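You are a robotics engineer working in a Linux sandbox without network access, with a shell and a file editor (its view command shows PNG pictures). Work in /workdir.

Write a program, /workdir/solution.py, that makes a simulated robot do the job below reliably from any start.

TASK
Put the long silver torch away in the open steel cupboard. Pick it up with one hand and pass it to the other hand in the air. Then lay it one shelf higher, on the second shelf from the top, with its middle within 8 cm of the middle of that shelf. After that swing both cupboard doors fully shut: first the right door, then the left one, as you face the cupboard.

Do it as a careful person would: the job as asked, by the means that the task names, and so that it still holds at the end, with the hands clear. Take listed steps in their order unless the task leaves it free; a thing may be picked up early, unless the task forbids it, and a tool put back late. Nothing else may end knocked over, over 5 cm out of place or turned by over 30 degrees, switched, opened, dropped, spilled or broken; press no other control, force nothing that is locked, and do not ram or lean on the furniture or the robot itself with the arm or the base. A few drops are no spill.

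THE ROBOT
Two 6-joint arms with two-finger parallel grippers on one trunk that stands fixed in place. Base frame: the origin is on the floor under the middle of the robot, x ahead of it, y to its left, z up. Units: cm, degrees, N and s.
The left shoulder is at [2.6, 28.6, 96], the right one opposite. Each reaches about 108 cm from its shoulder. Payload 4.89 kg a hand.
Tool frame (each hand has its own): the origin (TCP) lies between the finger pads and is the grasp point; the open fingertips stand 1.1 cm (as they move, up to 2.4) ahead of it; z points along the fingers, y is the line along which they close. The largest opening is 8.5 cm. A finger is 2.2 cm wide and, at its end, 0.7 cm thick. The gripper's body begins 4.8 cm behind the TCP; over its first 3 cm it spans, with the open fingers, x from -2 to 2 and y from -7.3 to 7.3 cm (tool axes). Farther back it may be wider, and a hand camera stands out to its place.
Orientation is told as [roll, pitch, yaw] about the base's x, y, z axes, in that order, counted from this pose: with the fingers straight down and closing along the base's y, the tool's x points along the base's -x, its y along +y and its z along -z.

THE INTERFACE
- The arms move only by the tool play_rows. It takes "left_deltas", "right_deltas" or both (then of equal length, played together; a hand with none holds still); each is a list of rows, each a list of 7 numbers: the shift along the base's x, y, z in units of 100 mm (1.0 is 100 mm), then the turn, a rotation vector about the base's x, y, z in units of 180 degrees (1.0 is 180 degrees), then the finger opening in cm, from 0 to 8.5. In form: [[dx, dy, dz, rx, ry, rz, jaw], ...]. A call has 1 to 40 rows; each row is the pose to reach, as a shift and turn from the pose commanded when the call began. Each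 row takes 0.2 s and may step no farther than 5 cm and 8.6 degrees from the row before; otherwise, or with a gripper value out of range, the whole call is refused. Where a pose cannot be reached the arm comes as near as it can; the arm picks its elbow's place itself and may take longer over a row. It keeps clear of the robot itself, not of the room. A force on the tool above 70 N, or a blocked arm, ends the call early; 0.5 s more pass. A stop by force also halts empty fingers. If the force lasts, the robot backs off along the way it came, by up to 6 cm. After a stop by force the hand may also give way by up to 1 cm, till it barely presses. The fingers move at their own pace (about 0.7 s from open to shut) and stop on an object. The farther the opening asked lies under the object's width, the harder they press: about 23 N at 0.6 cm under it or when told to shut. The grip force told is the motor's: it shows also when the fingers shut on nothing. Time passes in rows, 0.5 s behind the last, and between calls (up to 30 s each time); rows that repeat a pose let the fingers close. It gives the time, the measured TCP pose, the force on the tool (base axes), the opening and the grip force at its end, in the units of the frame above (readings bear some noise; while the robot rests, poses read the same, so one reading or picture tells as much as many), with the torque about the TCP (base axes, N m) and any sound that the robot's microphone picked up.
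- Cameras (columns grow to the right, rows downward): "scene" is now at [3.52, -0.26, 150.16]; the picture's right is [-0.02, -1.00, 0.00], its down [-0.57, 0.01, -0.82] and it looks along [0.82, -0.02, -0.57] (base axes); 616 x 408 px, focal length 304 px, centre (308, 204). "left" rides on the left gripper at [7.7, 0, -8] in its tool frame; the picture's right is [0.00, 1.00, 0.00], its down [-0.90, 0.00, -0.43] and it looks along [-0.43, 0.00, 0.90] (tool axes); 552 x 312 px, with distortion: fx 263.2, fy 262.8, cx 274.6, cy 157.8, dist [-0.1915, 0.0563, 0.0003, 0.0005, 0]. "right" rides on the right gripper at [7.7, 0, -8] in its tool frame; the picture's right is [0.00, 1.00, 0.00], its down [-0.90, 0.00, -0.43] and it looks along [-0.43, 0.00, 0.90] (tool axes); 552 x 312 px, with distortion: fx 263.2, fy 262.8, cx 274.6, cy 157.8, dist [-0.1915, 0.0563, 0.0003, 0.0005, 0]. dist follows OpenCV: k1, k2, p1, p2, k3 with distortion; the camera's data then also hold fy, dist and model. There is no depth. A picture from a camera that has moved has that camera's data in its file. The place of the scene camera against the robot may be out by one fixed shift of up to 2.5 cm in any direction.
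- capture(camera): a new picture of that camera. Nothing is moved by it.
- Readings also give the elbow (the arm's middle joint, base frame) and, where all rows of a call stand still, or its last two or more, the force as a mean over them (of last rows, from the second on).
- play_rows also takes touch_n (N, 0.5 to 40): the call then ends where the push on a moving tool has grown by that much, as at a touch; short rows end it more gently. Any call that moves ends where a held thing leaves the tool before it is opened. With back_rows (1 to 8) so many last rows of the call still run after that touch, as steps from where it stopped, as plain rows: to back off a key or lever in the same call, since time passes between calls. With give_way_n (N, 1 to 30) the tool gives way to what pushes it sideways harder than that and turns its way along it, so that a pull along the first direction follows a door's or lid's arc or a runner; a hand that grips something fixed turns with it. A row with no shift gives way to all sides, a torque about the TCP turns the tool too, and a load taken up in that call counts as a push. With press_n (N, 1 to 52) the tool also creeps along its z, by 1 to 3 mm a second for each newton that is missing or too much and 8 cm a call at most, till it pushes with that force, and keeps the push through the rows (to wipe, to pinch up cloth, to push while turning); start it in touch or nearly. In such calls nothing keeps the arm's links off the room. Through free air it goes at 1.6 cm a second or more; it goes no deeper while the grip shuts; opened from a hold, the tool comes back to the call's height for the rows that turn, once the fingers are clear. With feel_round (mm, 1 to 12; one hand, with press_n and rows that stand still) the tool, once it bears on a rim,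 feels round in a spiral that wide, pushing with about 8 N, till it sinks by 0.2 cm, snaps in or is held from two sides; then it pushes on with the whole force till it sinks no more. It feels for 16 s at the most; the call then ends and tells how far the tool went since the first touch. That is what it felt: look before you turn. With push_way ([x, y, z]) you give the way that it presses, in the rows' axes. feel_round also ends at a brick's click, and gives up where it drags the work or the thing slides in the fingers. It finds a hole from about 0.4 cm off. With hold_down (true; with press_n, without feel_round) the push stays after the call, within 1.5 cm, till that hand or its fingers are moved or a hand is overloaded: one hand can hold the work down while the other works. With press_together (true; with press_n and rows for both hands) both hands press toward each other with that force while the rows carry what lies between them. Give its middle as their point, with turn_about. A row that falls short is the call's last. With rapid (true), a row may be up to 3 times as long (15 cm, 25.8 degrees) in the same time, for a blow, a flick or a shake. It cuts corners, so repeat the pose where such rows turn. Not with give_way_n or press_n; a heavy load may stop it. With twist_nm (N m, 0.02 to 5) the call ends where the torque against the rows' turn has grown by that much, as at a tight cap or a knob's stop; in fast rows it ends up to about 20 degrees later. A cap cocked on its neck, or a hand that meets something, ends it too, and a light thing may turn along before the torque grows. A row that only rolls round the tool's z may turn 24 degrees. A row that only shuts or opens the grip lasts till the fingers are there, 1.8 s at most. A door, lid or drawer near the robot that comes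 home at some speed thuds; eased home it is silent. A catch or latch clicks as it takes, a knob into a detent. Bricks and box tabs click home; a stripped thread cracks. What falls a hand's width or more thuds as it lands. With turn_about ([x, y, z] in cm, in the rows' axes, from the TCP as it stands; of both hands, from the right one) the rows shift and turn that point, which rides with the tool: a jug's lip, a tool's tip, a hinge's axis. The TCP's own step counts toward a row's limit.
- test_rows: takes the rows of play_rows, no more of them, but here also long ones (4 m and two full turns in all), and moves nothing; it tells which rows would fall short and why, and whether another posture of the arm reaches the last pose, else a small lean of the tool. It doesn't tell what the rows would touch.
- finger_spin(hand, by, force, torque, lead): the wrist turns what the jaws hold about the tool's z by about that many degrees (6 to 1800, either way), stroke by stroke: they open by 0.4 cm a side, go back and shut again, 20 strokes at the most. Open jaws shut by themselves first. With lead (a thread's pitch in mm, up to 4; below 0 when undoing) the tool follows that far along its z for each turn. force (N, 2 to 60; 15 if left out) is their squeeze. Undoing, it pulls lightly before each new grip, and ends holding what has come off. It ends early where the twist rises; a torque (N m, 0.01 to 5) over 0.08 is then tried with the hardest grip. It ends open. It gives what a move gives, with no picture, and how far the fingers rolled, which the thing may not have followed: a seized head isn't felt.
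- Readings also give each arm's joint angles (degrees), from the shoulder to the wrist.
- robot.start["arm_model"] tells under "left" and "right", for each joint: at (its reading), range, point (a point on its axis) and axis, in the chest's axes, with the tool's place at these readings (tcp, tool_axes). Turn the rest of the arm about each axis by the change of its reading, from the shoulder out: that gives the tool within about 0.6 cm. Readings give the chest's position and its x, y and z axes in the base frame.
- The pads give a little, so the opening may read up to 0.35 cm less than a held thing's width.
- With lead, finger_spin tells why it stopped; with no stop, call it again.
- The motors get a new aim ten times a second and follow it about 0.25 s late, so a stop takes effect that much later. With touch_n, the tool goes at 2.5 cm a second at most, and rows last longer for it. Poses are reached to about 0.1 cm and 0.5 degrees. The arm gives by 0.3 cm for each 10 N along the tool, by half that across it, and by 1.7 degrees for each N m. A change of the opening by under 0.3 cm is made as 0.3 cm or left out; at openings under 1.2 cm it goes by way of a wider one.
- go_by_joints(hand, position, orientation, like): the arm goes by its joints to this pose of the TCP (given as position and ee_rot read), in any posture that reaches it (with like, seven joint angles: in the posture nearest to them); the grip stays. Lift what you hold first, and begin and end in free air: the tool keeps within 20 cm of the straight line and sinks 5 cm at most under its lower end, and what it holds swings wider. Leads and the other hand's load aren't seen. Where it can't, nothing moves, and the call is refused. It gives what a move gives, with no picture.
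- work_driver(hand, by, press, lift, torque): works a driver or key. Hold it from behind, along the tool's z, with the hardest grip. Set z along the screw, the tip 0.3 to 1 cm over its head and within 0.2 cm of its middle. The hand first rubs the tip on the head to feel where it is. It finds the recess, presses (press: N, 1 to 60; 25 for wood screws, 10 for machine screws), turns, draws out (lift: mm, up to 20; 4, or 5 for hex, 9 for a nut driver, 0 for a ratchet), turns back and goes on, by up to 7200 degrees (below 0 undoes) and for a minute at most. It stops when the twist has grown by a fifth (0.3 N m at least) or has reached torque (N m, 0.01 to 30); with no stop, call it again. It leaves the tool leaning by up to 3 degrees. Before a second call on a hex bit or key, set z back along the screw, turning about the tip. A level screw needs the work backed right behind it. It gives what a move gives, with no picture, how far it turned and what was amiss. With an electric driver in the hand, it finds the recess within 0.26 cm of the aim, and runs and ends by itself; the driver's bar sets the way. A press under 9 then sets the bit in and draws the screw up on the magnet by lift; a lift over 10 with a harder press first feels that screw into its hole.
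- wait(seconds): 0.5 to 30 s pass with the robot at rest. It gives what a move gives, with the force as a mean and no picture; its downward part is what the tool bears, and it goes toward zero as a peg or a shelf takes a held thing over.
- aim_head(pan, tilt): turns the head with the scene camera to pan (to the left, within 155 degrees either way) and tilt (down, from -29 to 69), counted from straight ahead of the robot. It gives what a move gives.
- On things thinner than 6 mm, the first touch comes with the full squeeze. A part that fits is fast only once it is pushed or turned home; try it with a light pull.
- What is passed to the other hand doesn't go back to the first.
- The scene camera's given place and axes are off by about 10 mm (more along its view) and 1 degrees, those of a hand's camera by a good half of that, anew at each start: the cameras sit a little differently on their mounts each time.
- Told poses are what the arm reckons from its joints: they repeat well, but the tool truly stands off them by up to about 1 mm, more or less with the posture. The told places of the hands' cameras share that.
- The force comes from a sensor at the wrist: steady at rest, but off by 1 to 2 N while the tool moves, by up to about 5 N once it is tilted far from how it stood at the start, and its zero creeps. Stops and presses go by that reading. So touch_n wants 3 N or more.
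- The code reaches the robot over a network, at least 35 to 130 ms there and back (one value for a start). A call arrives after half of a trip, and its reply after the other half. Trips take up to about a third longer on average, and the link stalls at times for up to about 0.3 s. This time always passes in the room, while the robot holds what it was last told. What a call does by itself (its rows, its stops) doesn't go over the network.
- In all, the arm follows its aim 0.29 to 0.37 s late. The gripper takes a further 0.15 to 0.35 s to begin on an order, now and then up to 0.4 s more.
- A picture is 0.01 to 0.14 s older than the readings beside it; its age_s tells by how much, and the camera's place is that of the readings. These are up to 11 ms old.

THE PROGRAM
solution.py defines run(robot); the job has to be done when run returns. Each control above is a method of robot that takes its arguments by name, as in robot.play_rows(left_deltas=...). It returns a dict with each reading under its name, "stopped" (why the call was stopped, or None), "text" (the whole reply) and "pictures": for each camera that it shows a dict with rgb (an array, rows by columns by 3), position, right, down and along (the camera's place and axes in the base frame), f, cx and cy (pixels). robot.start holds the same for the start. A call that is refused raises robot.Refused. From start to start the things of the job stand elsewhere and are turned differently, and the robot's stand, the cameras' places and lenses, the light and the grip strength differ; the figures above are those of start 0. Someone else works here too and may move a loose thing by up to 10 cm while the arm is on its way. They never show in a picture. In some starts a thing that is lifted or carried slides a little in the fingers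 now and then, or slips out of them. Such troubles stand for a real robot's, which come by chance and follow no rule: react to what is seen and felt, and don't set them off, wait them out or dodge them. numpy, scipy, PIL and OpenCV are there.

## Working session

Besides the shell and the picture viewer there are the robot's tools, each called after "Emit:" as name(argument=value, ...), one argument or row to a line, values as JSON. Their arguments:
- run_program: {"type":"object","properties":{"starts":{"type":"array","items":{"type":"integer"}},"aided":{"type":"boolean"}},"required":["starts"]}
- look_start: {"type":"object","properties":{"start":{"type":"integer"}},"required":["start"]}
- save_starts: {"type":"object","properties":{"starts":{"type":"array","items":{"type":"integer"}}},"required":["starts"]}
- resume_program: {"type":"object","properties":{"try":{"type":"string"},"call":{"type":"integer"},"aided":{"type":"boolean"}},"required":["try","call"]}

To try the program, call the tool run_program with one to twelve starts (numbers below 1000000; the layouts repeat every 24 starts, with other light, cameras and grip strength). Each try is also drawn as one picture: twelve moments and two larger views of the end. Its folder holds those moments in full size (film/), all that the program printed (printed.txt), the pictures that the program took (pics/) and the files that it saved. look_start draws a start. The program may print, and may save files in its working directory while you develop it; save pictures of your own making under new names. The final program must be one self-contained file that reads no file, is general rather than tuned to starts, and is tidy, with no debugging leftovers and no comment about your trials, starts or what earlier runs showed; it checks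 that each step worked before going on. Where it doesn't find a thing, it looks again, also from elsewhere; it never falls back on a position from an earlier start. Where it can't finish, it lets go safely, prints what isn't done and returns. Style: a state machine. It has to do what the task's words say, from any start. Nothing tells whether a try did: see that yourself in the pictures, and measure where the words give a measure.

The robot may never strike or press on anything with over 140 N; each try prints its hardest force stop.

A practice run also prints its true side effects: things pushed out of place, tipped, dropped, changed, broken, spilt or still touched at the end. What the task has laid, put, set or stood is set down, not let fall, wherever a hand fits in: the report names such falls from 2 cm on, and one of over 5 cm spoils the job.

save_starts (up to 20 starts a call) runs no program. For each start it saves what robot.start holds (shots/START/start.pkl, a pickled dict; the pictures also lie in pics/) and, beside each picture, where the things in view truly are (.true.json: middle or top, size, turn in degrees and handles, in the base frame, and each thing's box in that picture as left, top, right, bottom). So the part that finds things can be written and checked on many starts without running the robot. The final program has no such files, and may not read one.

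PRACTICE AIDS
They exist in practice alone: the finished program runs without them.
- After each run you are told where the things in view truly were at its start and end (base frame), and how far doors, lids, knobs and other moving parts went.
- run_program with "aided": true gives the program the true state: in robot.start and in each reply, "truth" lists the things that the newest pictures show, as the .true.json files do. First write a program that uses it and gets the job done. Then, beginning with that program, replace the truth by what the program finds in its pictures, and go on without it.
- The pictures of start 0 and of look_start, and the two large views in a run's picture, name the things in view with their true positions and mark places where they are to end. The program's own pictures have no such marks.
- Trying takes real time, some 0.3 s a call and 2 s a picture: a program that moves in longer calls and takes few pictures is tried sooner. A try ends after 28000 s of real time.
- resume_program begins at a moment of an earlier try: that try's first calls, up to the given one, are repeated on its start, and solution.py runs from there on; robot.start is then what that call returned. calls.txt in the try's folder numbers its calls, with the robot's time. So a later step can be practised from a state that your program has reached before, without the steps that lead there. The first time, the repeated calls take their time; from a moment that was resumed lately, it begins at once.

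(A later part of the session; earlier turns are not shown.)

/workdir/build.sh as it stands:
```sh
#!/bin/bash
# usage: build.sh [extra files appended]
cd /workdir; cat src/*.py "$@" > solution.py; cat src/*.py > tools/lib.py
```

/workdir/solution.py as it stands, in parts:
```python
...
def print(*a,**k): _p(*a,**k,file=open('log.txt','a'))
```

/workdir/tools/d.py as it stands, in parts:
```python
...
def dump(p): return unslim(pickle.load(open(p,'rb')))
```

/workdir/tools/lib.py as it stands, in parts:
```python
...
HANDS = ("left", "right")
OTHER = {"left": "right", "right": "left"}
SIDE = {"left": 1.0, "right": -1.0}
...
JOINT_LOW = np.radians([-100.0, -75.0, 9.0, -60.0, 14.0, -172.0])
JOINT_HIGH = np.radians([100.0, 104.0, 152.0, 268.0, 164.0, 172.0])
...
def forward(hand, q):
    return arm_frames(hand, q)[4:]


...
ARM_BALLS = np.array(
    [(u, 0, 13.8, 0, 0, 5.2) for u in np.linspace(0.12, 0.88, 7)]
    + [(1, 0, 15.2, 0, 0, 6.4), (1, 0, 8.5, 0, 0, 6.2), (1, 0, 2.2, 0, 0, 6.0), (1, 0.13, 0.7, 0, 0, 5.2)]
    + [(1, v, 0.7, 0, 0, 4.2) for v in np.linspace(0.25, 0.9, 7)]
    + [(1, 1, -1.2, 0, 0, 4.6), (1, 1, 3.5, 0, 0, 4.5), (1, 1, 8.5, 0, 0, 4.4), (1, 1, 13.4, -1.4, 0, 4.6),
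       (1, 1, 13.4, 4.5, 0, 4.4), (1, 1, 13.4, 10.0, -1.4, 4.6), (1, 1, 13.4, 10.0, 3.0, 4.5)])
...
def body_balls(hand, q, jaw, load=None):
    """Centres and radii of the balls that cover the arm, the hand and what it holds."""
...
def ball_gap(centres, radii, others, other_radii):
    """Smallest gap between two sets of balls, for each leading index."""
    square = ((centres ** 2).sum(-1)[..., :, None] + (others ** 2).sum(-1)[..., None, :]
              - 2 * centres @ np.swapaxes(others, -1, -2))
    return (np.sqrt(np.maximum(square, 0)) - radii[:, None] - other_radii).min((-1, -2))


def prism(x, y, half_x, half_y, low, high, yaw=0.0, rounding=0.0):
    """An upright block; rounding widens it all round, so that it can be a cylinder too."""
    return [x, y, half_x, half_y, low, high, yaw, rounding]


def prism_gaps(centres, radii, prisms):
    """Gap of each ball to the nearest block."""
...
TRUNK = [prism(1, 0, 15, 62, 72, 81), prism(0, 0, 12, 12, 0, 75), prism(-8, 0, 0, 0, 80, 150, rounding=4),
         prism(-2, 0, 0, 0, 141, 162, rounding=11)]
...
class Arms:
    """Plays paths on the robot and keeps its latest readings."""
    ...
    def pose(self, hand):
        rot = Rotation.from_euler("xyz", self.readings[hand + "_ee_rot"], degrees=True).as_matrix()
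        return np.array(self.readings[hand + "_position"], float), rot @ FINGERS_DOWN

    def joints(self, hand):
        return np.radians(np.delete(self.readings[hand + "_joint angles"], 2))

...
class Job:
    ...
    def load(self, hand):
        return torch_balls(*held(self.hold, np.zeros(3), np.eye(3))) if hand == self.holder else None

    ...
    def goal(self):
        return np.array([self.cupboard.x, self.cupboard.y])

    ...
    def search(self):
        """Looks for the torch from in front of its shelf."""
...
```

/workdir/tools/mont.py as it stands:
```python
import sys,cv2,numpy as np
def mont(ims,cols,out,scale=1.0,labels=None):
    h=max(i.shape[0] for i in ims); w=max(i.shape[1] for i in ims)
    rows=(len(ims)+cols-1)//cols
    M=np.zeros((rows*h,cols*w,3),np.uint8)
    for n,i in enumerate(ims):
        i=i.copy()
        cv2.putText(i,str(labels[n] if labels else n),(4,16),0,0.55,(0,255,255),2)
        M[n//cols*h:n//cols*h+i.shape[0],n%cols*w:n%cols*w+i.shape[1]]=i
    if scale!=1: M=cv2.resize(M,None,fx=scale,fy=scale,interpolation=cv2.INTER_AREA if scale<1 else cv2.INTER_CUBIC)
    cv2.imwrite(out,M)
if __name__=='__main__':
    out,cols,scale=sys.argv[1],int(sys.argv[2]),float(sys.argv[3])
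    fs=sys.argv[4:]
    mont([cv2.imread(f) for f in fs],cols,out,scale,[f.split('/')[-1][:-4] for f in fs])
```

```bash
cd /workdir && tail -4 runs/012_start32/calls.txt | cut -c1-400; tail -4 runs/012_start41/calls.txt | cut -c1-400; cat > /tmp/t.py <<'E'
import sys; sys.path.insert(0,'/workdir/tools')
from d import *
for h,q in (('left',[36.3,43.9,52.7,100.8,150.7,-105.1]),('right',[53.6,52.9,93.,202.7,151.4,-100.8])):
    q=np.radians(q); c,r=body_balls(h,q,8.5); n=len(ARM_BALLS)
    d=np.linalg.norm(c[n:,None]-c[None,:n],axis=-1)-r[n:,None]-r[None,:n]
    print(h,d.min(0).round(1), d.argmin(0))
E
python /tmp/t.py
```

```text
7 20.6 s capture
8 36.3 s play_rows
9 38.3 s play_rows
10 44.9 s play_rows
36 97.9 s capture
37 99.0 s aim_head
38 99.1 s capture
39 101.4 s play_rows
left [66.1 61.7 57.5 53.4 49.6 46.1 42.9 39.4 37.9 37.2 32.9 29.2 25.  20.9 16.7 12.6  8.7  4.9  1.2  2.4  1.8  4.2 -0.1 -0.9 -5.2] [31 31 31 31 31 31 31 24 31 31 31 31 31 31 31 31 31 31 31 25 24 24 24 24 24]
right [50.8 46.8 43.1 39.7 36.6 34.  32.  29.7 29.1 28.2 24.  20.6 16.9 13.3 10.   7.2  5.3  4.1  1.4  2.3  1.8  4.2 -0.1 -0.9 -5.2] [24 24 24 24 24 24 24 24 24 28 28 28 28 28 28 28 28 25 39 25 24 24 24 24 24]
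```

```bash
cd /workdir && cat > dev/explore3.py <<'E'

import pickle
def run(robot):
    arms = Arms(robot); rng = np.random.default_rng(1); out = []
    for n in range(500):
        hand = HANDS[n % 2]
        q0 = arms.joints(hand); goal = q0.copy()
        goal[3:] = rng.uniform(JOINT_LOW[3:], JOINT_HIGH[3:])
        if n % 3: goal[4] = np.radians(164)
        if n >= 300: goal = rng.uniform(JOINT_LOW, JOINT_HIGH)
        mid = goal.copy(); mid[4] = q0[4]
        qs = np.vstack([np.linspace(q0, mid, 21)[1:], np.linspace(mid, goal, 21)[1:]])
        tcps, rots = forward(hand, qs); tcp, rot = arms.pose(hand)
        rows = np.column_stack([(tcps - tcp) / 10, Rotation.from_matrix(rots @ rot.T).as_rotvec() / np.pi, np.full(40, 8.5)])
        try:
            r = robot.test_rows(**{hand + '_deltas': rows.round(5).tolist()})
            out.append((hand, qs, r['text']))
        except robot.Refused as e:
            out.append((hand, qs, 'REFUSED ' + str(e)))
    pickle.dump((out, {h: arms.joints(h) for h in HANDS}), open('tests.pkl', 'wb'))
E
./build.sh dev/explore3.py
```

```text
(no output)
```

Emit:
run_program(
  starts=[24],
  aided=true,
)

```text
start 24: the program ran to its end; ended at 40 s after 500 calls; force stops 0; side effects: none; picture: runs/013_start24/film.png
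truly, at the start (base frame, cm): torch middle [95.4, 2.5, 78.1], turned -75.0 degrees; second supply cupboard shelf top [98.5, 0.0, 110.6], turned -90.0 degrees; right supply cupboard door middle [53.8, -45.2, 92.0], turned to 100.0 degrees (shut 0.0, open 105.0); left supply cupboard door middle [53.8, 45.2, 92.0], turned to 100.0 degrees (shut 0.0, open 105.0); masking tape middle [85.4, 22.1, 116.8], turned -78.0 degrees; masking tape middle [85.4, 22.1, 114.3], turned -78.0 degrees
truly, at the end (base frame, cm): torch middle [95.4, 2.5, 78.1], turned -75.0 degrees; second supply cupboard shelf top [98.5, 0.0, 110.6], turned -90.0 degrees; right supply cupboard door middle [53.8, -45.2, 92.0], turned to 100.0 degrees (shut 0.0, open 105.0); left supply cupboard door middle [53.8, 45.2, 92.0], turned to 100.0 degrees (shut 0.0, open 105.0); masking tape middle [85.4, 22.1, 116.8], turned -78.0 degrees; masking tape middle [85.4, 22.1, 114.3], turned -78.0 degrees
truly, parts that move: right supply cupboard door turns from 0 (shut) to 105 (open) degrees: 100 at the start, 100 to 100 on the way, 100 at the end; left supply cupboard door turns from 0 (shut) to 105 (open) degrees: 100 at the start, 100 to 100 on the way, 100 at the end
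```

```bash
cd /workdir && python - <<'E'
import pickle,re,collections
out,st=pickle.load(open('runs/013_start24/tests.pkl','rb'))
c=collections.Counter(re.sub(r'[-\d.]+','#',t)[:230] for h,q,t in out)
for k,v in c.most_common(12): print(v,repr(k))
print([t for h,q,t in out if 'itself' in t or 'own' in t][:3])
E
```

```text
226 'every row is in reach'
17 'right hand would fall short: row # (row #: joint # at its end (# is at the shoulder); short by # cm and # degrees; another posture of the arm reaches the last pose)'
14 'left hand would fall short: row # (row #: joint # at its end (# is at the shoulder); short by # cm and # degrees; another posture of the arm reaches the last pose)'
10 "left hand would fall short: row #, #, #, # (row #: the arm would meet the robot's body; short by # cm and # degrees; no clear posture reaches the last pose from here; it does with the tool turned by [#, #, #] degrees about the bas"
10 "right hand would fall short: row #, #, #, # (row #: the arm would meet the robot's body; short by # cm and # degrees; another posture of the arm reaches the last pose)"
8 "right hand would fall short: row #, #, #, # (row #: the arm would meet the robot's body; short by # cm and # degrees; no clear posture reaches the last pose from here; it does with the tool turned by [#, #, #] degrees about the ba"
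5 "left hand would fall short: row #, #, # (row #: the arm would meet the robot's body; short by # cm and # degrees; no clear posture reaches the last pose from here; it does with the tool turned by [#, #, #] degrees about the base a"
5 "left hand would fall short: row # (row #: the arm would meet the robot's body; short by # cm and # degrees; another posture of the arm reaches the last pose)"
5 "left hand would fall short: row #, #, #, # (row #: the arm would meet the robot's body; short by # cm and # degrees; another posture of the arm reaches the last pose)"
4 "right hand would fall short: row # (row #: the arm can't take that pose from this posture; short by # cm and # degrees; another posture of the arm reaches the last pose)"
4 "right hand would fall short: row #, #, #, #, #, #, #, #, #, #, #, #, #, #, #, #, # (row #: the arm would meet the robot's body; short by # cm and # degrees; no clear posture reaches the last pose from here; it does with the tool t"
4 "left hand would fall short: row #, #, #, #, #, #, #, #, #, #, #, #, #, #, #, #, # (row #: the arm would meet the robot's body; short by # cm and # degrees; no clear posture reaches the last pose from here; it does with the tool tu"
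[]
```

```bash
cd /workdir && cat > /tmp/t.py <<'E'
import sys,re; sys.path.insert(0,'/workdir/tools')
from d import *
out,st=pickle.load(open('/workdir/runs/013_start24/tests.pkl','rb'))
n=len(ARM_BALLS); good=[]; bad=[]
def gaps(h,q):
    c,r=body_balls(h,q,8.5); d=np.linalg.norm(c[:,n:,None]-c[:,None,:n],axis=-1)-r[n:,None]-r[None,:n]
    oc,orr=body_balls(OTHER[h],st[OTHER[h]],8.5)
    tr=prism_gaps(c[:,7:],r[7:],TRUNK+[prism(6, 42 * SIDE[h], 0, 0, 80, 103, rounding=7)]).min(1)
    return np.column_stack([d[:,:,:11].min((1,2)),d[:,:,11:16].min((1,2)),d[:,:,16:18].min((1,2)),d[:,:,18].min(1),d[:,28:30,18:20].min((1,2)),tr,ball_gap(c,r,oc,orr)])
for h,qs,t in out:
    m=re.search(r'short: row (\d+).*?\(row \d+: (.*?);',t); k=int(m[1])-1 if m else 40
    if k: good.append(np.column_stack([gaps(h,qs[:k]),np.degrees(qs[:k,3:])]))
    if m and 'joint' not in m[2]: bad.append((np.r_[gaps(h,qs[k:k+1])[0],np.degrees(qs[k,3:])],m[2][:25]))
    elif m and len(sys.argv)>1: print(k,np.degrees(qs[k]),t[:90])
G=np.vstack(good); print('good min',G.min(0)); print(np.percentile(G,1,axis=0))
for b,t in sorted(bad,key=lambda b:-b[0][[0,1,5,6]].min())[:45]: print(b.round(1),t)
E
python /tmp/t.py
```

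```text
good min [  -0.01   -5.97   -5.46   -4.44   -4.44   -5.94   -3.78  -59.97   14.56 -168.63]
[   4.13   -0.52    0.06   -0.73   -0.73    1.77    9.3   -48.88   44.99 -160.29]
[ 38.2  18.9  11.8   9.9   9.1  15.3  46.9 129.6  90.  -59.5] the arm would meet the ro
[ 34.8  14.1   5.7   1.3   7.4  26.3  58.  132.  147.2  60.3] the arm would meet the ro
[16.  13.7 11.3 12.4 15.2 15.1 66.  20.  59.  17.3] the arm would meet the ro
[ 34.8  16.7  10.9   9.9  16.5  12.8  51.4 176.5  90.   85.3] the arm can't take that p
[  31.8   15.5   11.2   11.3   14.4   11.9   25.   198.8   74.2 -113.2] the arm would meet the ro
[ 30.6  13.    7.9   7.5  15.1  11.5  35.5 194.8 115.9 143.6] the arm can't take that p
[  33.4   13.     5.     0.8    7.5   11.5   32.5  100.2  149.2 -126.4] the arm would meet the ro
[ 33.2  13.1   5.3   1.2   1.2  11.5  32.4 101.9 160.3 -73.8] the arm would meet the ro
[  32.6   12.5    4.8    0.9    8.9   11.5   31.9   66.5  152.9 -143.8] the arm would meet the ro
[ 31.9  12.3   5.3   1.5   2.8  11.5  32.5 103.7 156.6  26. ] the arm would meet the ro
[  34.6   14.     5.8    1.6    5.2   11.5   33.7  124.5  149.2 -104.1] the arm would meet the ro
[ 30.3  11.6   5.4   2.    9.   11.5  35.6 174.2 152.9  90.4] the arm would meet the ro
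[ 33.8  14.1   6.4   2.1   4.4  11.5  35.3 148.5 149.2 -98.3] the arm would meet the ro
[ 33.3  13.1   5.3   1.8   3.5  11.5  32.7 105.3 152.9 -91.9] the arm would meet the ro
[ 31.6  11.7   4.3   1.3   8.8  11.5  31.9  85.9 164.  108.1] the arm would meet the ro
[  30.9   12.1    5.     0.9    6.9   11.5   35.6  172.8  149.2 -120.1] the arm would meet the ro
[ 31.7  12.1   4.7   1.1   4.   11.5  35.7 164.1 152.9  32.8] the arm would meet the ro
[  33.6   13.1    5.     0.7    7.1   11.4   32.7  107.9  149.9 -122.4] the arm would meet the ro
[ 34.3  13.8   5.5   1.    5.5  11.4  32.8 109.3 149.2  42.5] the arm would meet the ro
[ 33.8  13.8   5.8   2.1   9.3  11.4  34.  134.5 164.  116.9] the arm would meet the ro
[ 35.   14.4   6.    1.8   8.6  11.4  34.1 132.4 149.2  77.9] the arm would meet the ro
[  31.4   12.     4.6    1.     9.    11.4   35.4  166.2  152.9 -145.5] the arm would meet the ro
[ 33.4  13.9   5.8   1.4   8.2  11.4  35.4 152.  149.2  72.7] the arm would meet the ro
[ 31.3  12.2   5.8   1.5   3.5  11.4  32.2  96.  152.9  27.3] the arm would meet the ro
[  34.2   13.8    5.6    1.1    9.1   11.4   32.    87.7  152.9 -147.5] the arm would meet the ro
[ 34.6  14.    5.6   1.1   7.7  11.4  34.5 138.7 149.2  67.4] the arm would meet the ro
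[ 31.1  11.3   4.1   1.3   3.   11.4  31.9  83.8 156.6 -87.8] the arm would meet the ro
[  31.    11.2    3.8    0.4    8.1   11.5   31.6   60.6  152.9 -133.9] the arm would meet the ro
[ 31.   11.1   3.9   1.    3.5  11.4  31.9  83.1 156.6 -91.3] the arm would meet the ro
[  29.9   10.6    3.6    0.5    8.2   27.    62.7   51.3  152.6 -135.5] the arm would meet the ro
[  28.7   10.5    3.7    0.8    8.7   11.5   35.5  184.7  152.9 -142. ] the arm would meet the ro
[  29.8   10.1    3.2    0.5    5.8   11.5   31.9   68.1  152.9 -110. ] the arm would meet the ro
[ 27.7  10.    5.3   4.7  11.2  11.5  35.5 198.2 141.8 104. ] the arm can't take that p
[ 24.2   9.9   8.3   9.9  12.2  24.   45.6 237.2  90.   20.4] the arm is stretched
[ 29.3   9.8   3.1   0.9   8.3  11.5  31.8  68.2 156.6  87.6] the arm would meet the ro
[  26.9    9.6    3.5    0.2    6.9   11.5   35.5  192.2  152.9 -120.7] the arm would meet the ro
[ 27.1   9.4   4.8   0.9   4.3  11.5  31.9  67.2 152.9  36.2] the arm would meet the ro
[ 28.8   9.3   2.8   0.8   7.8  11.4  31.6  61.5 152.9  74.7] the arm would meet the ro
[  26.4    9.3    4.6    0.9    5.1   11.4   35.3  189.3  152.9 -103.3] the arm would meet the ro
[ 25.6   9.3   3.2   0.2   5.8  11.4  31.2  54.  152.9  51.5] the arm would meet the ro
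[ 28.3   9.    2.7   0.8   7.9  11.5  31.5  58.7 152.9  75.7] the arm would meet the ro
[ 26.8   8.8   2.6   0.4   4.   11.5  35.5 193.8 156.6  38.4] the arm would meet the ro
[  24.8    8.6    3.4    0.2    6.4   28.5   61.8  199.4  153.2 -116.5] the arm would meet the ro
[ 27.1   8.4   3.3   1.7   1.7  11.4  35.4 173.4 156.6 -78.5] the arm would meet the ro
[  27.4    8.3    2.3    0.8    5.2   11.5   31.2   52.1  152.9 -104.5] the arm would meet the ro
```

```bash
cd /workdir && cat >> /tmp/t.py <<'E'
print('----')
for h,qs,t in out:
    m=re.search(r'short: row (\d+).*?\(row \d+: (.*?);',t); k=int(m[1])-1 if m else 40
    if m and 'body' in m[2]:
        g=gaps(h,qs[k:k+1])[0]; q=np.degrees(qs[k])
        if (q[4]<146 and g.min()>-0.5): print(h,g.round(1),q.round(0),np.degrees(np.abs(qs[k]-qs[k-1]).max()).round(0),forward(h,qs[k])[0].round(0),m[2][:25])
E
python /tmp/t.py | sed -n '/----/,$p'
```

```text
----
right [10.9 -0.1  2.9  8.4  9.4 11.5 35.4] [ 10. -11.  81. -51. 107.  13.] 2.0 [  9. -35. 154.] the arm would meet the ro
left [15.6  0.5  0.7  4.7 11.3 11.4 30.7] [ 12.  -9.  80.  11. 142. 105.] 4.0 [ 29.  43. 135.] the arm would meet the ro
left [20.5  7.4  6.9  9.9 10.1 11.4 35.5] [ 12.  -9.  80. 257.  90. -79.] 10.0 [ 21.  25. 174.] the arm would meet the ro
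right [ 2.3  0.1  2.7  8.2 14.8 11.5 34. ] [ 10. -11.  81. -36. 108.  91.] 4.0 [  9. -36. 148.] the arm would meet the ro
left [20.6  7.5  6.9  9.9  9.6 11.4 35.5] [ 12.  -9.  80. 257.  90. -70.] 9.0 [ 21.  25. 174.] the arm would meet the ro
left [ 7.5  0.1  3.3  7.1  7.1 11.4 31.3] [ 12.  -9.  80.   2. 116. -92.] 4.0 [ 19.  36. 134.] the arm would meet the ro
left [ 4.6 -0.   4.1  9.2 13.6 11.4 32.9] [  12.   -9.   80.  -21.   97. -140.] 4.0 [ 10.  31. 142.] the arm would meet the ro
right [20.7  7.5  6.9  9.9  9.  11.5 35.6] [ 10. -11.  81. 256.  90. -56.] 9.0 [ 20. -26. 174.] the arm would meet the ro
right [ 7.7 -0.3  3.5  8.9 10.8 11.5 34.6] [ 10. -11.  81. -42. 101.  21.] 4.0 [  8. -33. 151.] the arm would meet the ro
left [15.5  0.3  0.5  1.7  1.7 11.4 30.7] [ 12.  -9.  80.  10. 142. -76.] 4.0 [ 29.  43. 135.] the arm would meet the ro
right [21.   7.7  7.1  9.9  9.3 11.5 35.6] [ 10. -11.  81. 254.  90. -65.] 10.0 [ 21. -26. 174.] the arm would meet the ro
left [ 5.9 -0.   3.4  8.5 11.  11.4 31.8] [  12.   -9.   80.   -5.  105. -118.] 3.0 [ 15.  33. 136.] the arm would meet the ro
right [ 5.2 -0.3  1.4  7.5 14.2 11.5 35.5] [ 10. -11.  81. -53. 116.  97.] 4.0 [ 11. -38. 155.] the arm would meet the ro
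left [14.2 -0.3  0.2  5.1 11.3 11.4 30.8] [ 12.  -9.  80.   8. 138.  96.] 4.0 [ 27.  42. 134.] the arm would meet the ro
right [ 2.2  0.2  3.1  8.2 14.7 11.5 33.4] [ 10. -11.  81. -29. 108.  88.] 3.0 [ 10. -35. 145.] the arm would meet the ro
left [ 7.2 -0.3  0.3  3.6  3.6 11.4 31.3] [ 12.  -9.  80.  -2. 123. -69.] 4.0 [ 20.  39. 135.] the arm would meet the ro
left [17.8  1.8  0.9  4.7 10.6 11.4 30.5] [ 12.  -9.  80.  18. 142.  93.] 4.0 [ 31.  42. 134.] the arm would meet the ro
left [17.3  3.6  1.9  3.7  9.8 11.4 30.7] [  12.   -9.   80.   11.  134. -138.] 4.0 [ 27.  41. 133.] the arm would meet the ro
right [ 5.6 -0.4  4.1  7.9 14.5 11.5 31.9] [ 10. -11.  81.  -7. 112.  95.] 4.0 [ 14. -36. 136.] the arm would meet the ro
left [16.8  2.   0.6  3.8  9.6 11.4 30.6] [ 12.  -9.  80.  15. 138.  71.] 4.0 [ 29.  42. 133.] the arm would meet the ro
right [ 3.2 -0.2  3.9  8.9 16.7 11.5 34. ] [ 10. -11.  81. -35. 101. 127.] 4.0 [  8. -33. 148.] the arm would meet the ro
left [ 2.2  0.1  2.8  8.2 14.5 11.4 33.7] [ 12.  -9.  80. -34. 108.  86.] 4.0 [ 10.  35. 147.] the arm would meet the ro
right [ 4.6 -0.4  3.3  8.9 12.7 11.5 33.1] [  10.  -11.   81.  -24.  101. -134.] 4.0 [  9. -33. 143.] the arm would meet the ro
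right [ 2.4  0.2  2.7  8.2 14.6 11.5 34. ] [ 10. -11.  81. -36. 108.  87.] 4.0 [  9. -36. 148.] the arm would meet the ro
left [ 5.2 -0.5  3.5  7.9 15.1 11.4 32.1] [ 12.  -9.  80. -13. 112. 110.] 4.0 [ 14.  36. 139.] the arm would meet the ro
right [14.4  0.3 -0.   4.9 10.5 11.5 30.9] [ 10. -11.  81.   9. 134.  75.] 4.0 [ 25. -42. 134.] the arm would meet the ro
left [13.4  1.5  0.8  4.  11.3 11.4 35.5] [  12.   -9.   80.  259.  142. -169.] 4.0 [ 25.  44. 164.] the arm would meet the ro
right [ 4.7 -0.2  3.7  8.9 13.3 11.5 32.7] [ 10. -11.  81. -17. 101.  53.] 4.0 [ 10. -32. 140.] the arm would meet the ro
right [20.3  3.4  1.3  3.   9.5 11.5 30.6] [ 10. -11.  81.  23. 146.  83.] 4.0 [ 32. -44. 134.] the arm would meet the ro
left [10.3 -0.   2.2  4.   4.  11.4 31. ] [ 12.  -9.  80.   6. 127. -81.] 4.0 [ 23.  40. 134.] the arm would meet the ro
right [16.6  2.6  1.1  3.7  8.9 11.5 30.8] [  10.  -11.   81.   11.  134. -129.] 4.0 [ 26. -42. 133.] the arm would meet the ro
left [ 4.2  2.6  5.3  9.9 13.5 20.3 36.1] [ -2.  40. 118. -32.  90.  38.] 6.0 [ 43.  30. 118.] the arm would meet the ro
right [ 5.1 -0.   2.4  8.4 11.9 24.8 47.3] [ 10. -42.  22. -37. 107.  44.] 1.0 [-33. -43. 139.] the arm would meet the ro
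left [ 4.5 17.  11.   9.9 16.5  5.9 40.9] [ 12. -49. 137.  74.  90.  85.] 4.0 [14. 27. 99.] the arm would meet the ro
left [38.2 18.9 11.8  9.9  9.1 15.3 46.9] [  8. -28.  48. 130.  90. -60.] 8.0 [ 17.  27. 188.] the arm would meet the ro
left [ 1.4 14.  10.3  9.9 14.1  3.8 34.2] [ 30. -12. 132.  55.  90.  47.] 3.0 [ 6. 27. 99.] the arm would meet the ro
left [-0.2  3.9  5.9 10.2 10.   4.9 28.9] [ 74.  -3. 131. -10.  87. -22.] 3.0 [ -7.  33. 126.] the arm would meet the ro
right [ 4.5 -0.4  2.1  7.9 11.3 13.6 64.3] [ -92.   39.  114.   -1.  111. -130.] 3.0 [ 10. -68. 110.] the arm would meet the ro
left [29.8 14.6 11.1  9.9  9.8  4.8 29.6] [-54. -37.  49.  77.  90. -15.] 6.0 [ 22.  41. 167.] the arm would meet the ro
right [18.1  4.6  2.   2.8  9.7 19.9 68.8] [ -99.   76.   68.   11.  139. -142.] 3.0 [ -6. -87.  78.] the arm would meet the ro
right [ 3.  14.7 10.4  9.9 11.9  3.  48.4] [-33.  32. 133.  58.  90.  17.] 3.0 [ 19. -34.  92.] the arm would meet the ro
left [ 7.5  4.4  7.1  9.9 12.7  4.   7.8] [  67.   45.   87.   -7.   90. -117.] 9.0 [  8.   4. 111.] the arm would meet the ro
right [ 9.7 11.  10.   9.9 10.5  0.  57.5] [-49.  83. 118.  50.  90.  -5.] 6.0 [ 21. -39.  81.] the arm would meet the ro
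left [37.6 18.5 11.6  9.9 14.6  0.  27.6] [ -37.  -67.   72.  100.   90. -142.] 9.0 [  5.  24. 164.] the arm would meet the ro
right [ 4.3 -0.2  3.8  9.2 12.4 15.7 42.6] [-59. -10.  50. -24.  98.  37.] 3.0 [ 15. -37. 149.] the arm would meet the ro
right [-0.1  1.8  4.2  9.9  9.1 13.4 33.8] [ 31. -16. 129.  -8.  90. -31.] 4.0 [ -2. -31. 125.] the arm would meet the ro
left [31.8 15.5 11.2 11.3 14.4 11.9 25. ] [  34.   -4.   72.  199.   74. -113.] 3.0 [ 31.   1. 176.] the arm would meet the ro
right [16.  13.7 11.3 12.4 15.2 15.1 66. ] [-88.  71.  90.  20.  59.  17.] 3.0 [ 33. -73.  82.] the arm would meet the ro
left [-0.2  4.7  5.9  9.9 10.3  3.8 32.1] [-40. -32. 121.   7.  90. -81.] 8.0 [ 10.  28. 120.] the arm would meet the ro
```

```bash
cd /workdir && cat > /tmp/t2.py <<'E'
import sys,re; sys.path.insert(0,'/workdir/tools')
from d import *
out,st=pickle.load(open('/workdir/runs/013_start24/tests.pkl','rb'))
n=len(ARM_BALLS); G=[];B=[]
def feats(h,q):
    c,r=body_balls(h,q,8.5); c=c*[1,SIDE[h],1]
    f=[prism_gaps(c[:,11:],r[11:],[p]).min(1) for p in (prism(0,0,0,0,150,150),prism(0,0,0,0,170,170),prism(0,0,0,0,190,190),prism(2.6,0,0,28.6,80,96),prism(1,0,15,62,72,81),prism(6,42,0,0,80,103,rounding=7))]
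    f+=[prism_gaps(c[:,:11],r[:11],[p]).min(1) for p in (prism(0,0,0,0,150,150),prism(1,0,15,62,72,81))]
    d=np.linalg.norm(c[:,n:,None]-c[:,None,:n],axis=-1)-r[n:,None]-r[None,:n]
    return np.column_stack(f+[d[:,:,:18].min((1,2))])
for h,qs,t in out:
    m=re.search(r'short: row (\d+).*?\(row \d+: (.*?);',t); k=int(m[1])-1 if m else 40
    if k: G.append(feats(h,qs[:k]))
    if m and 'body' in m[2] and np.degrees(qs[k,4])<146:
        f=feats(h,qs[k:k+1])[0]
        if f[-1]>2.7: B.append((f,np.degrees(qs[k]),t[t.index('short by'):][:32]))
G=np.vstack(G); print(G.min(0),np.percentile(G,0.3,axis=0))
for f,q,t in B: print(f.round(1),q.round(),t)
E
python /tmp/t2.py
```

```text
[ 4.8   4.71  4.5  -1.29 -1.72  4.73 17.14  3.57 -5.97] [11.28 12.41 17.76  2.8   4.48 10.75 17.54  9.41 -3.28]
[29.4 29.8 34.3 43.  56.  34.  24.7 14.8  6.9] [ 12.  -9.  80. 257.  90. -79.] short by 3.7 cm and 295.0 degree
[29.4 30.  34.9 43.  56.  34.  24.7 14.8  6.9] [ 12.  -9.  80. 257.  90. -70.] short by 3.5 cm and 294.0 degree
[29.4 29.9 34.6 42.7 55.8 33.8 24.9 14.8  6.9] [ 10. -11.  81. 256.  90. -56.] short by 3.5 cm and 291.0 degree
[29.3 30.  35.3 42.7 55.8 33.8 24.9 14.8  7.1] [ 10. -11.  81. 254.  90. -65.] short by 3.7 cm and 294.0 degree
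[36.7 53.4 71.8  7.8 -1.5 23.7 19.  13.6 11.1] [ 59.  41. 120. 171.  90. -32.] short by 1.5 cm and 2.0 degrees;
[53.5 70.2 88.2 12.9 -0.9 21.9 36.1 12.  11.2] [ 44.  64. 123. 165.  90.  67.] short by 2.4 cm and 1.0 degrees;
[ 9.4 10.9 20.8 47.  58.8 36.8 44.3 14.7 10. ] [ 67. -17.  58.  58.  90. -63.] short by 2.1 cm and 6.0 degrees;
[41.  56.2 73.7 12.5 -2.1 23.6 22.1 13.7 11.3] [ 46.  41. 109.  87.  90.  12.] short by 3.7 cm and 5.0 degrees;
[10.1 11.3 25.6 34.2 49.  35.  18.8 13.6  9.8] [-89. -48.  53.  52.  90. -66.] short by 0.6 cm and 2.0 degrees;
[ 8.9  9.6 27.3 31.6 45.3 33.9 22.3 12.8  8. ] [-66. -54.  61.  13.  90.  77.] short by 2.6 cm and 8.0 degrees;
[ 6.2  3.6 17.6 45.7 58.8 36.8 41.5 14.8 11.6] [  72.  -11.   61.   98.   90. -116.] short by 3.1 cm and 339.0 degree
[55.2 68.4 84.2 10.  -1.2  7.8 37.  13.4 10.9] [ 16.  45. 123.  71.  90. -17.] short by 1.6 cm and 3.0 degrees;
[33.5 48.6 66.2  7.2 16.1  5.9 45.  13.1  4.5] [ 12. -49. 137.  74.  90.  85.] short by 2.0 cm and 3.0 degrees;
[12.8  7.8 19.  38.2 50.1 35.7 19.8 13.3  9.7] [-49. -46.  47.  43.  90.  24.] short by 1.1 cm and 2.0 degrees;
[30.7 25.2 25.5 46.6 57.4 36.6 31.4 14.3 11.8] [  8. -28.  48. 130.  90. -60.] short by 2.4 cm and 4.0 degrees;
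[44.3 57.2 73.2 12.4 -1.5 12.9 24.7 14.4 11.8] [ 23.  26. 144. 134.  90. 135.] short by 2.9 cm and 5.0 degrees;
[63.9 78.8 95.6 13.5 -1.6 14.3 46.8 11.9 11. ] [ 22.  66. 111.  76.  90. -86.] short by 2.6 cm and 6.0 degrees;
[24.9 43.8 60.6  3.3 18.1 22.5 28.4 14.9 12.3] [ 62.   4. 111.  46.  58. 156.] short by 0.6 cm and 1.0 degrees;
[ 1.8  3.6 19.7 43.9 58.9 38.4 30.8 14.9  9.4] [69.  3. 40. 34. 90. 32.] short by 1.9 cm and 2.0 degrees;
[39.6 55.9 73.9 12.  -1.6 30.7 22.8 13.2 10.6] [55. 48. 86. 64. 90. 28.] short by 2.6 cm and 4.0 degrees;
[20.8 16.3 22.2 40.6 54.5 36.  17.4 13.9 11.1] [-54. -37.  49.  77.  90. -15.] short by 1.8 cm and 3.0 degrees;
[28.7 46.5 65.4 23.3 25.6  9.8 24.4 12.7  9.2] [-67. -56. 129.  75.  90. -69.] short by 1.6 cm and 0.0 degrees;
[14.   6.9 19.2 36.3 42.1 35.7 30.3 12.3 11.1] [-39. -61.  47.  77.  90. 131.] short by 2.0 cm and 4.0 degrees;
[25.6 41.5 59.7 -2.5  9.2 22.4 22.  14.6 10.4] [ 77.  21. 105.  57.  90. 131.] short by 0.4 cm and 1.0 degrees;
[23.5 31.6 43.9 24.  38.1 20.6 23.8 12.7  7. ] [ -64.  -55.  128.  255.   90. -147.] short by 4.9 cm and 352.0 degree
[32.1 46.3 63.6 -1.  -2.  17.  23.7 14.8 11.6] [ 68.  14. 133. 149.  90.  85.] short by 2.0 cm and 0.0 degrees;
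[38.3 51.2 67.5 11.2 -1.8 12.7 21.  14.8 11.8] [  39.   14.  142.  128.   90. -143.] short by 3.4 cm and 343.0 degree
[62.9 73.2 86.8 15.4  9.2  3.  49.4 14.1  3. ] [-33.  32. 133.  58.  90.  17.] short by 0.9 cm and 3.0 degrees;
[32.9 50.5 69.4  4.6  6.7 28.4 19.3 13.4  4.4] [  67.   45.   87.   -7.   90. -117.] short by 1.0 cm and 153.0 degree
[ 88.1 100.6 115.1  30.4  -5.   10.9  63.6  11.7  11. ] [-60.  75. 136. 173.  90. -78.] short by 2.2 cm and 2.0 degrees;
[35.4 51.9 70.2  3.8 -4.  20.  17.8 13.9 10.4] [ 60.  37. 130. 189.  90. -20.] short by 4.5 cm and 5.0 degrees;
[ 71.2  89.7 108.7  12.   -3.3   5.3  56.5  10.    6.2] [   1.   87.  115.   28.   90. -145.] short by 0.5 cm and 14.0 degrees
[ 80.5  97.9 116.1  18.5   0.    3.5  62.6  10.9   9.7] [-49.  83. 118.  50.  90.  -5.] short by 0.4 cm and 2.0 degrees;
[12.8 13.7 26.  33.4 38.5 32.5 34.7 11.8 11.6] [ -37.  -67.   72.  100.   90. -142.] short by 3.1 cm and 9.0 degrees;
[23.2 22.2 26.3 43.5 56.9 34.9 27.3 14.9 11.2] [  34.   -4.   72.  199.   74. -113.] short by 1.0 cm and 306.0 degree
[ 94.8 106.2 119.8  50.4  15.1  30.1  67.6  11.9  11.3] [-88.  71.  90.  20.  59.  17.] short by 0.6 cm and 140.0 degree
[ 8.7 14.2 28.9 36.8 46.2 34.3 25.9 12.8  6.2] [-38. -53.  58.  -8.  90.  84.] short by 0.5 cm and 1.0 degrees;
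[27.3 40.7 55.3 18.8 32.6 11.9 25.  12.5  5.7] [-61. -58. 114.  20.  90.  -1.] short by 0.4 cm and 1.0 degrees;
```

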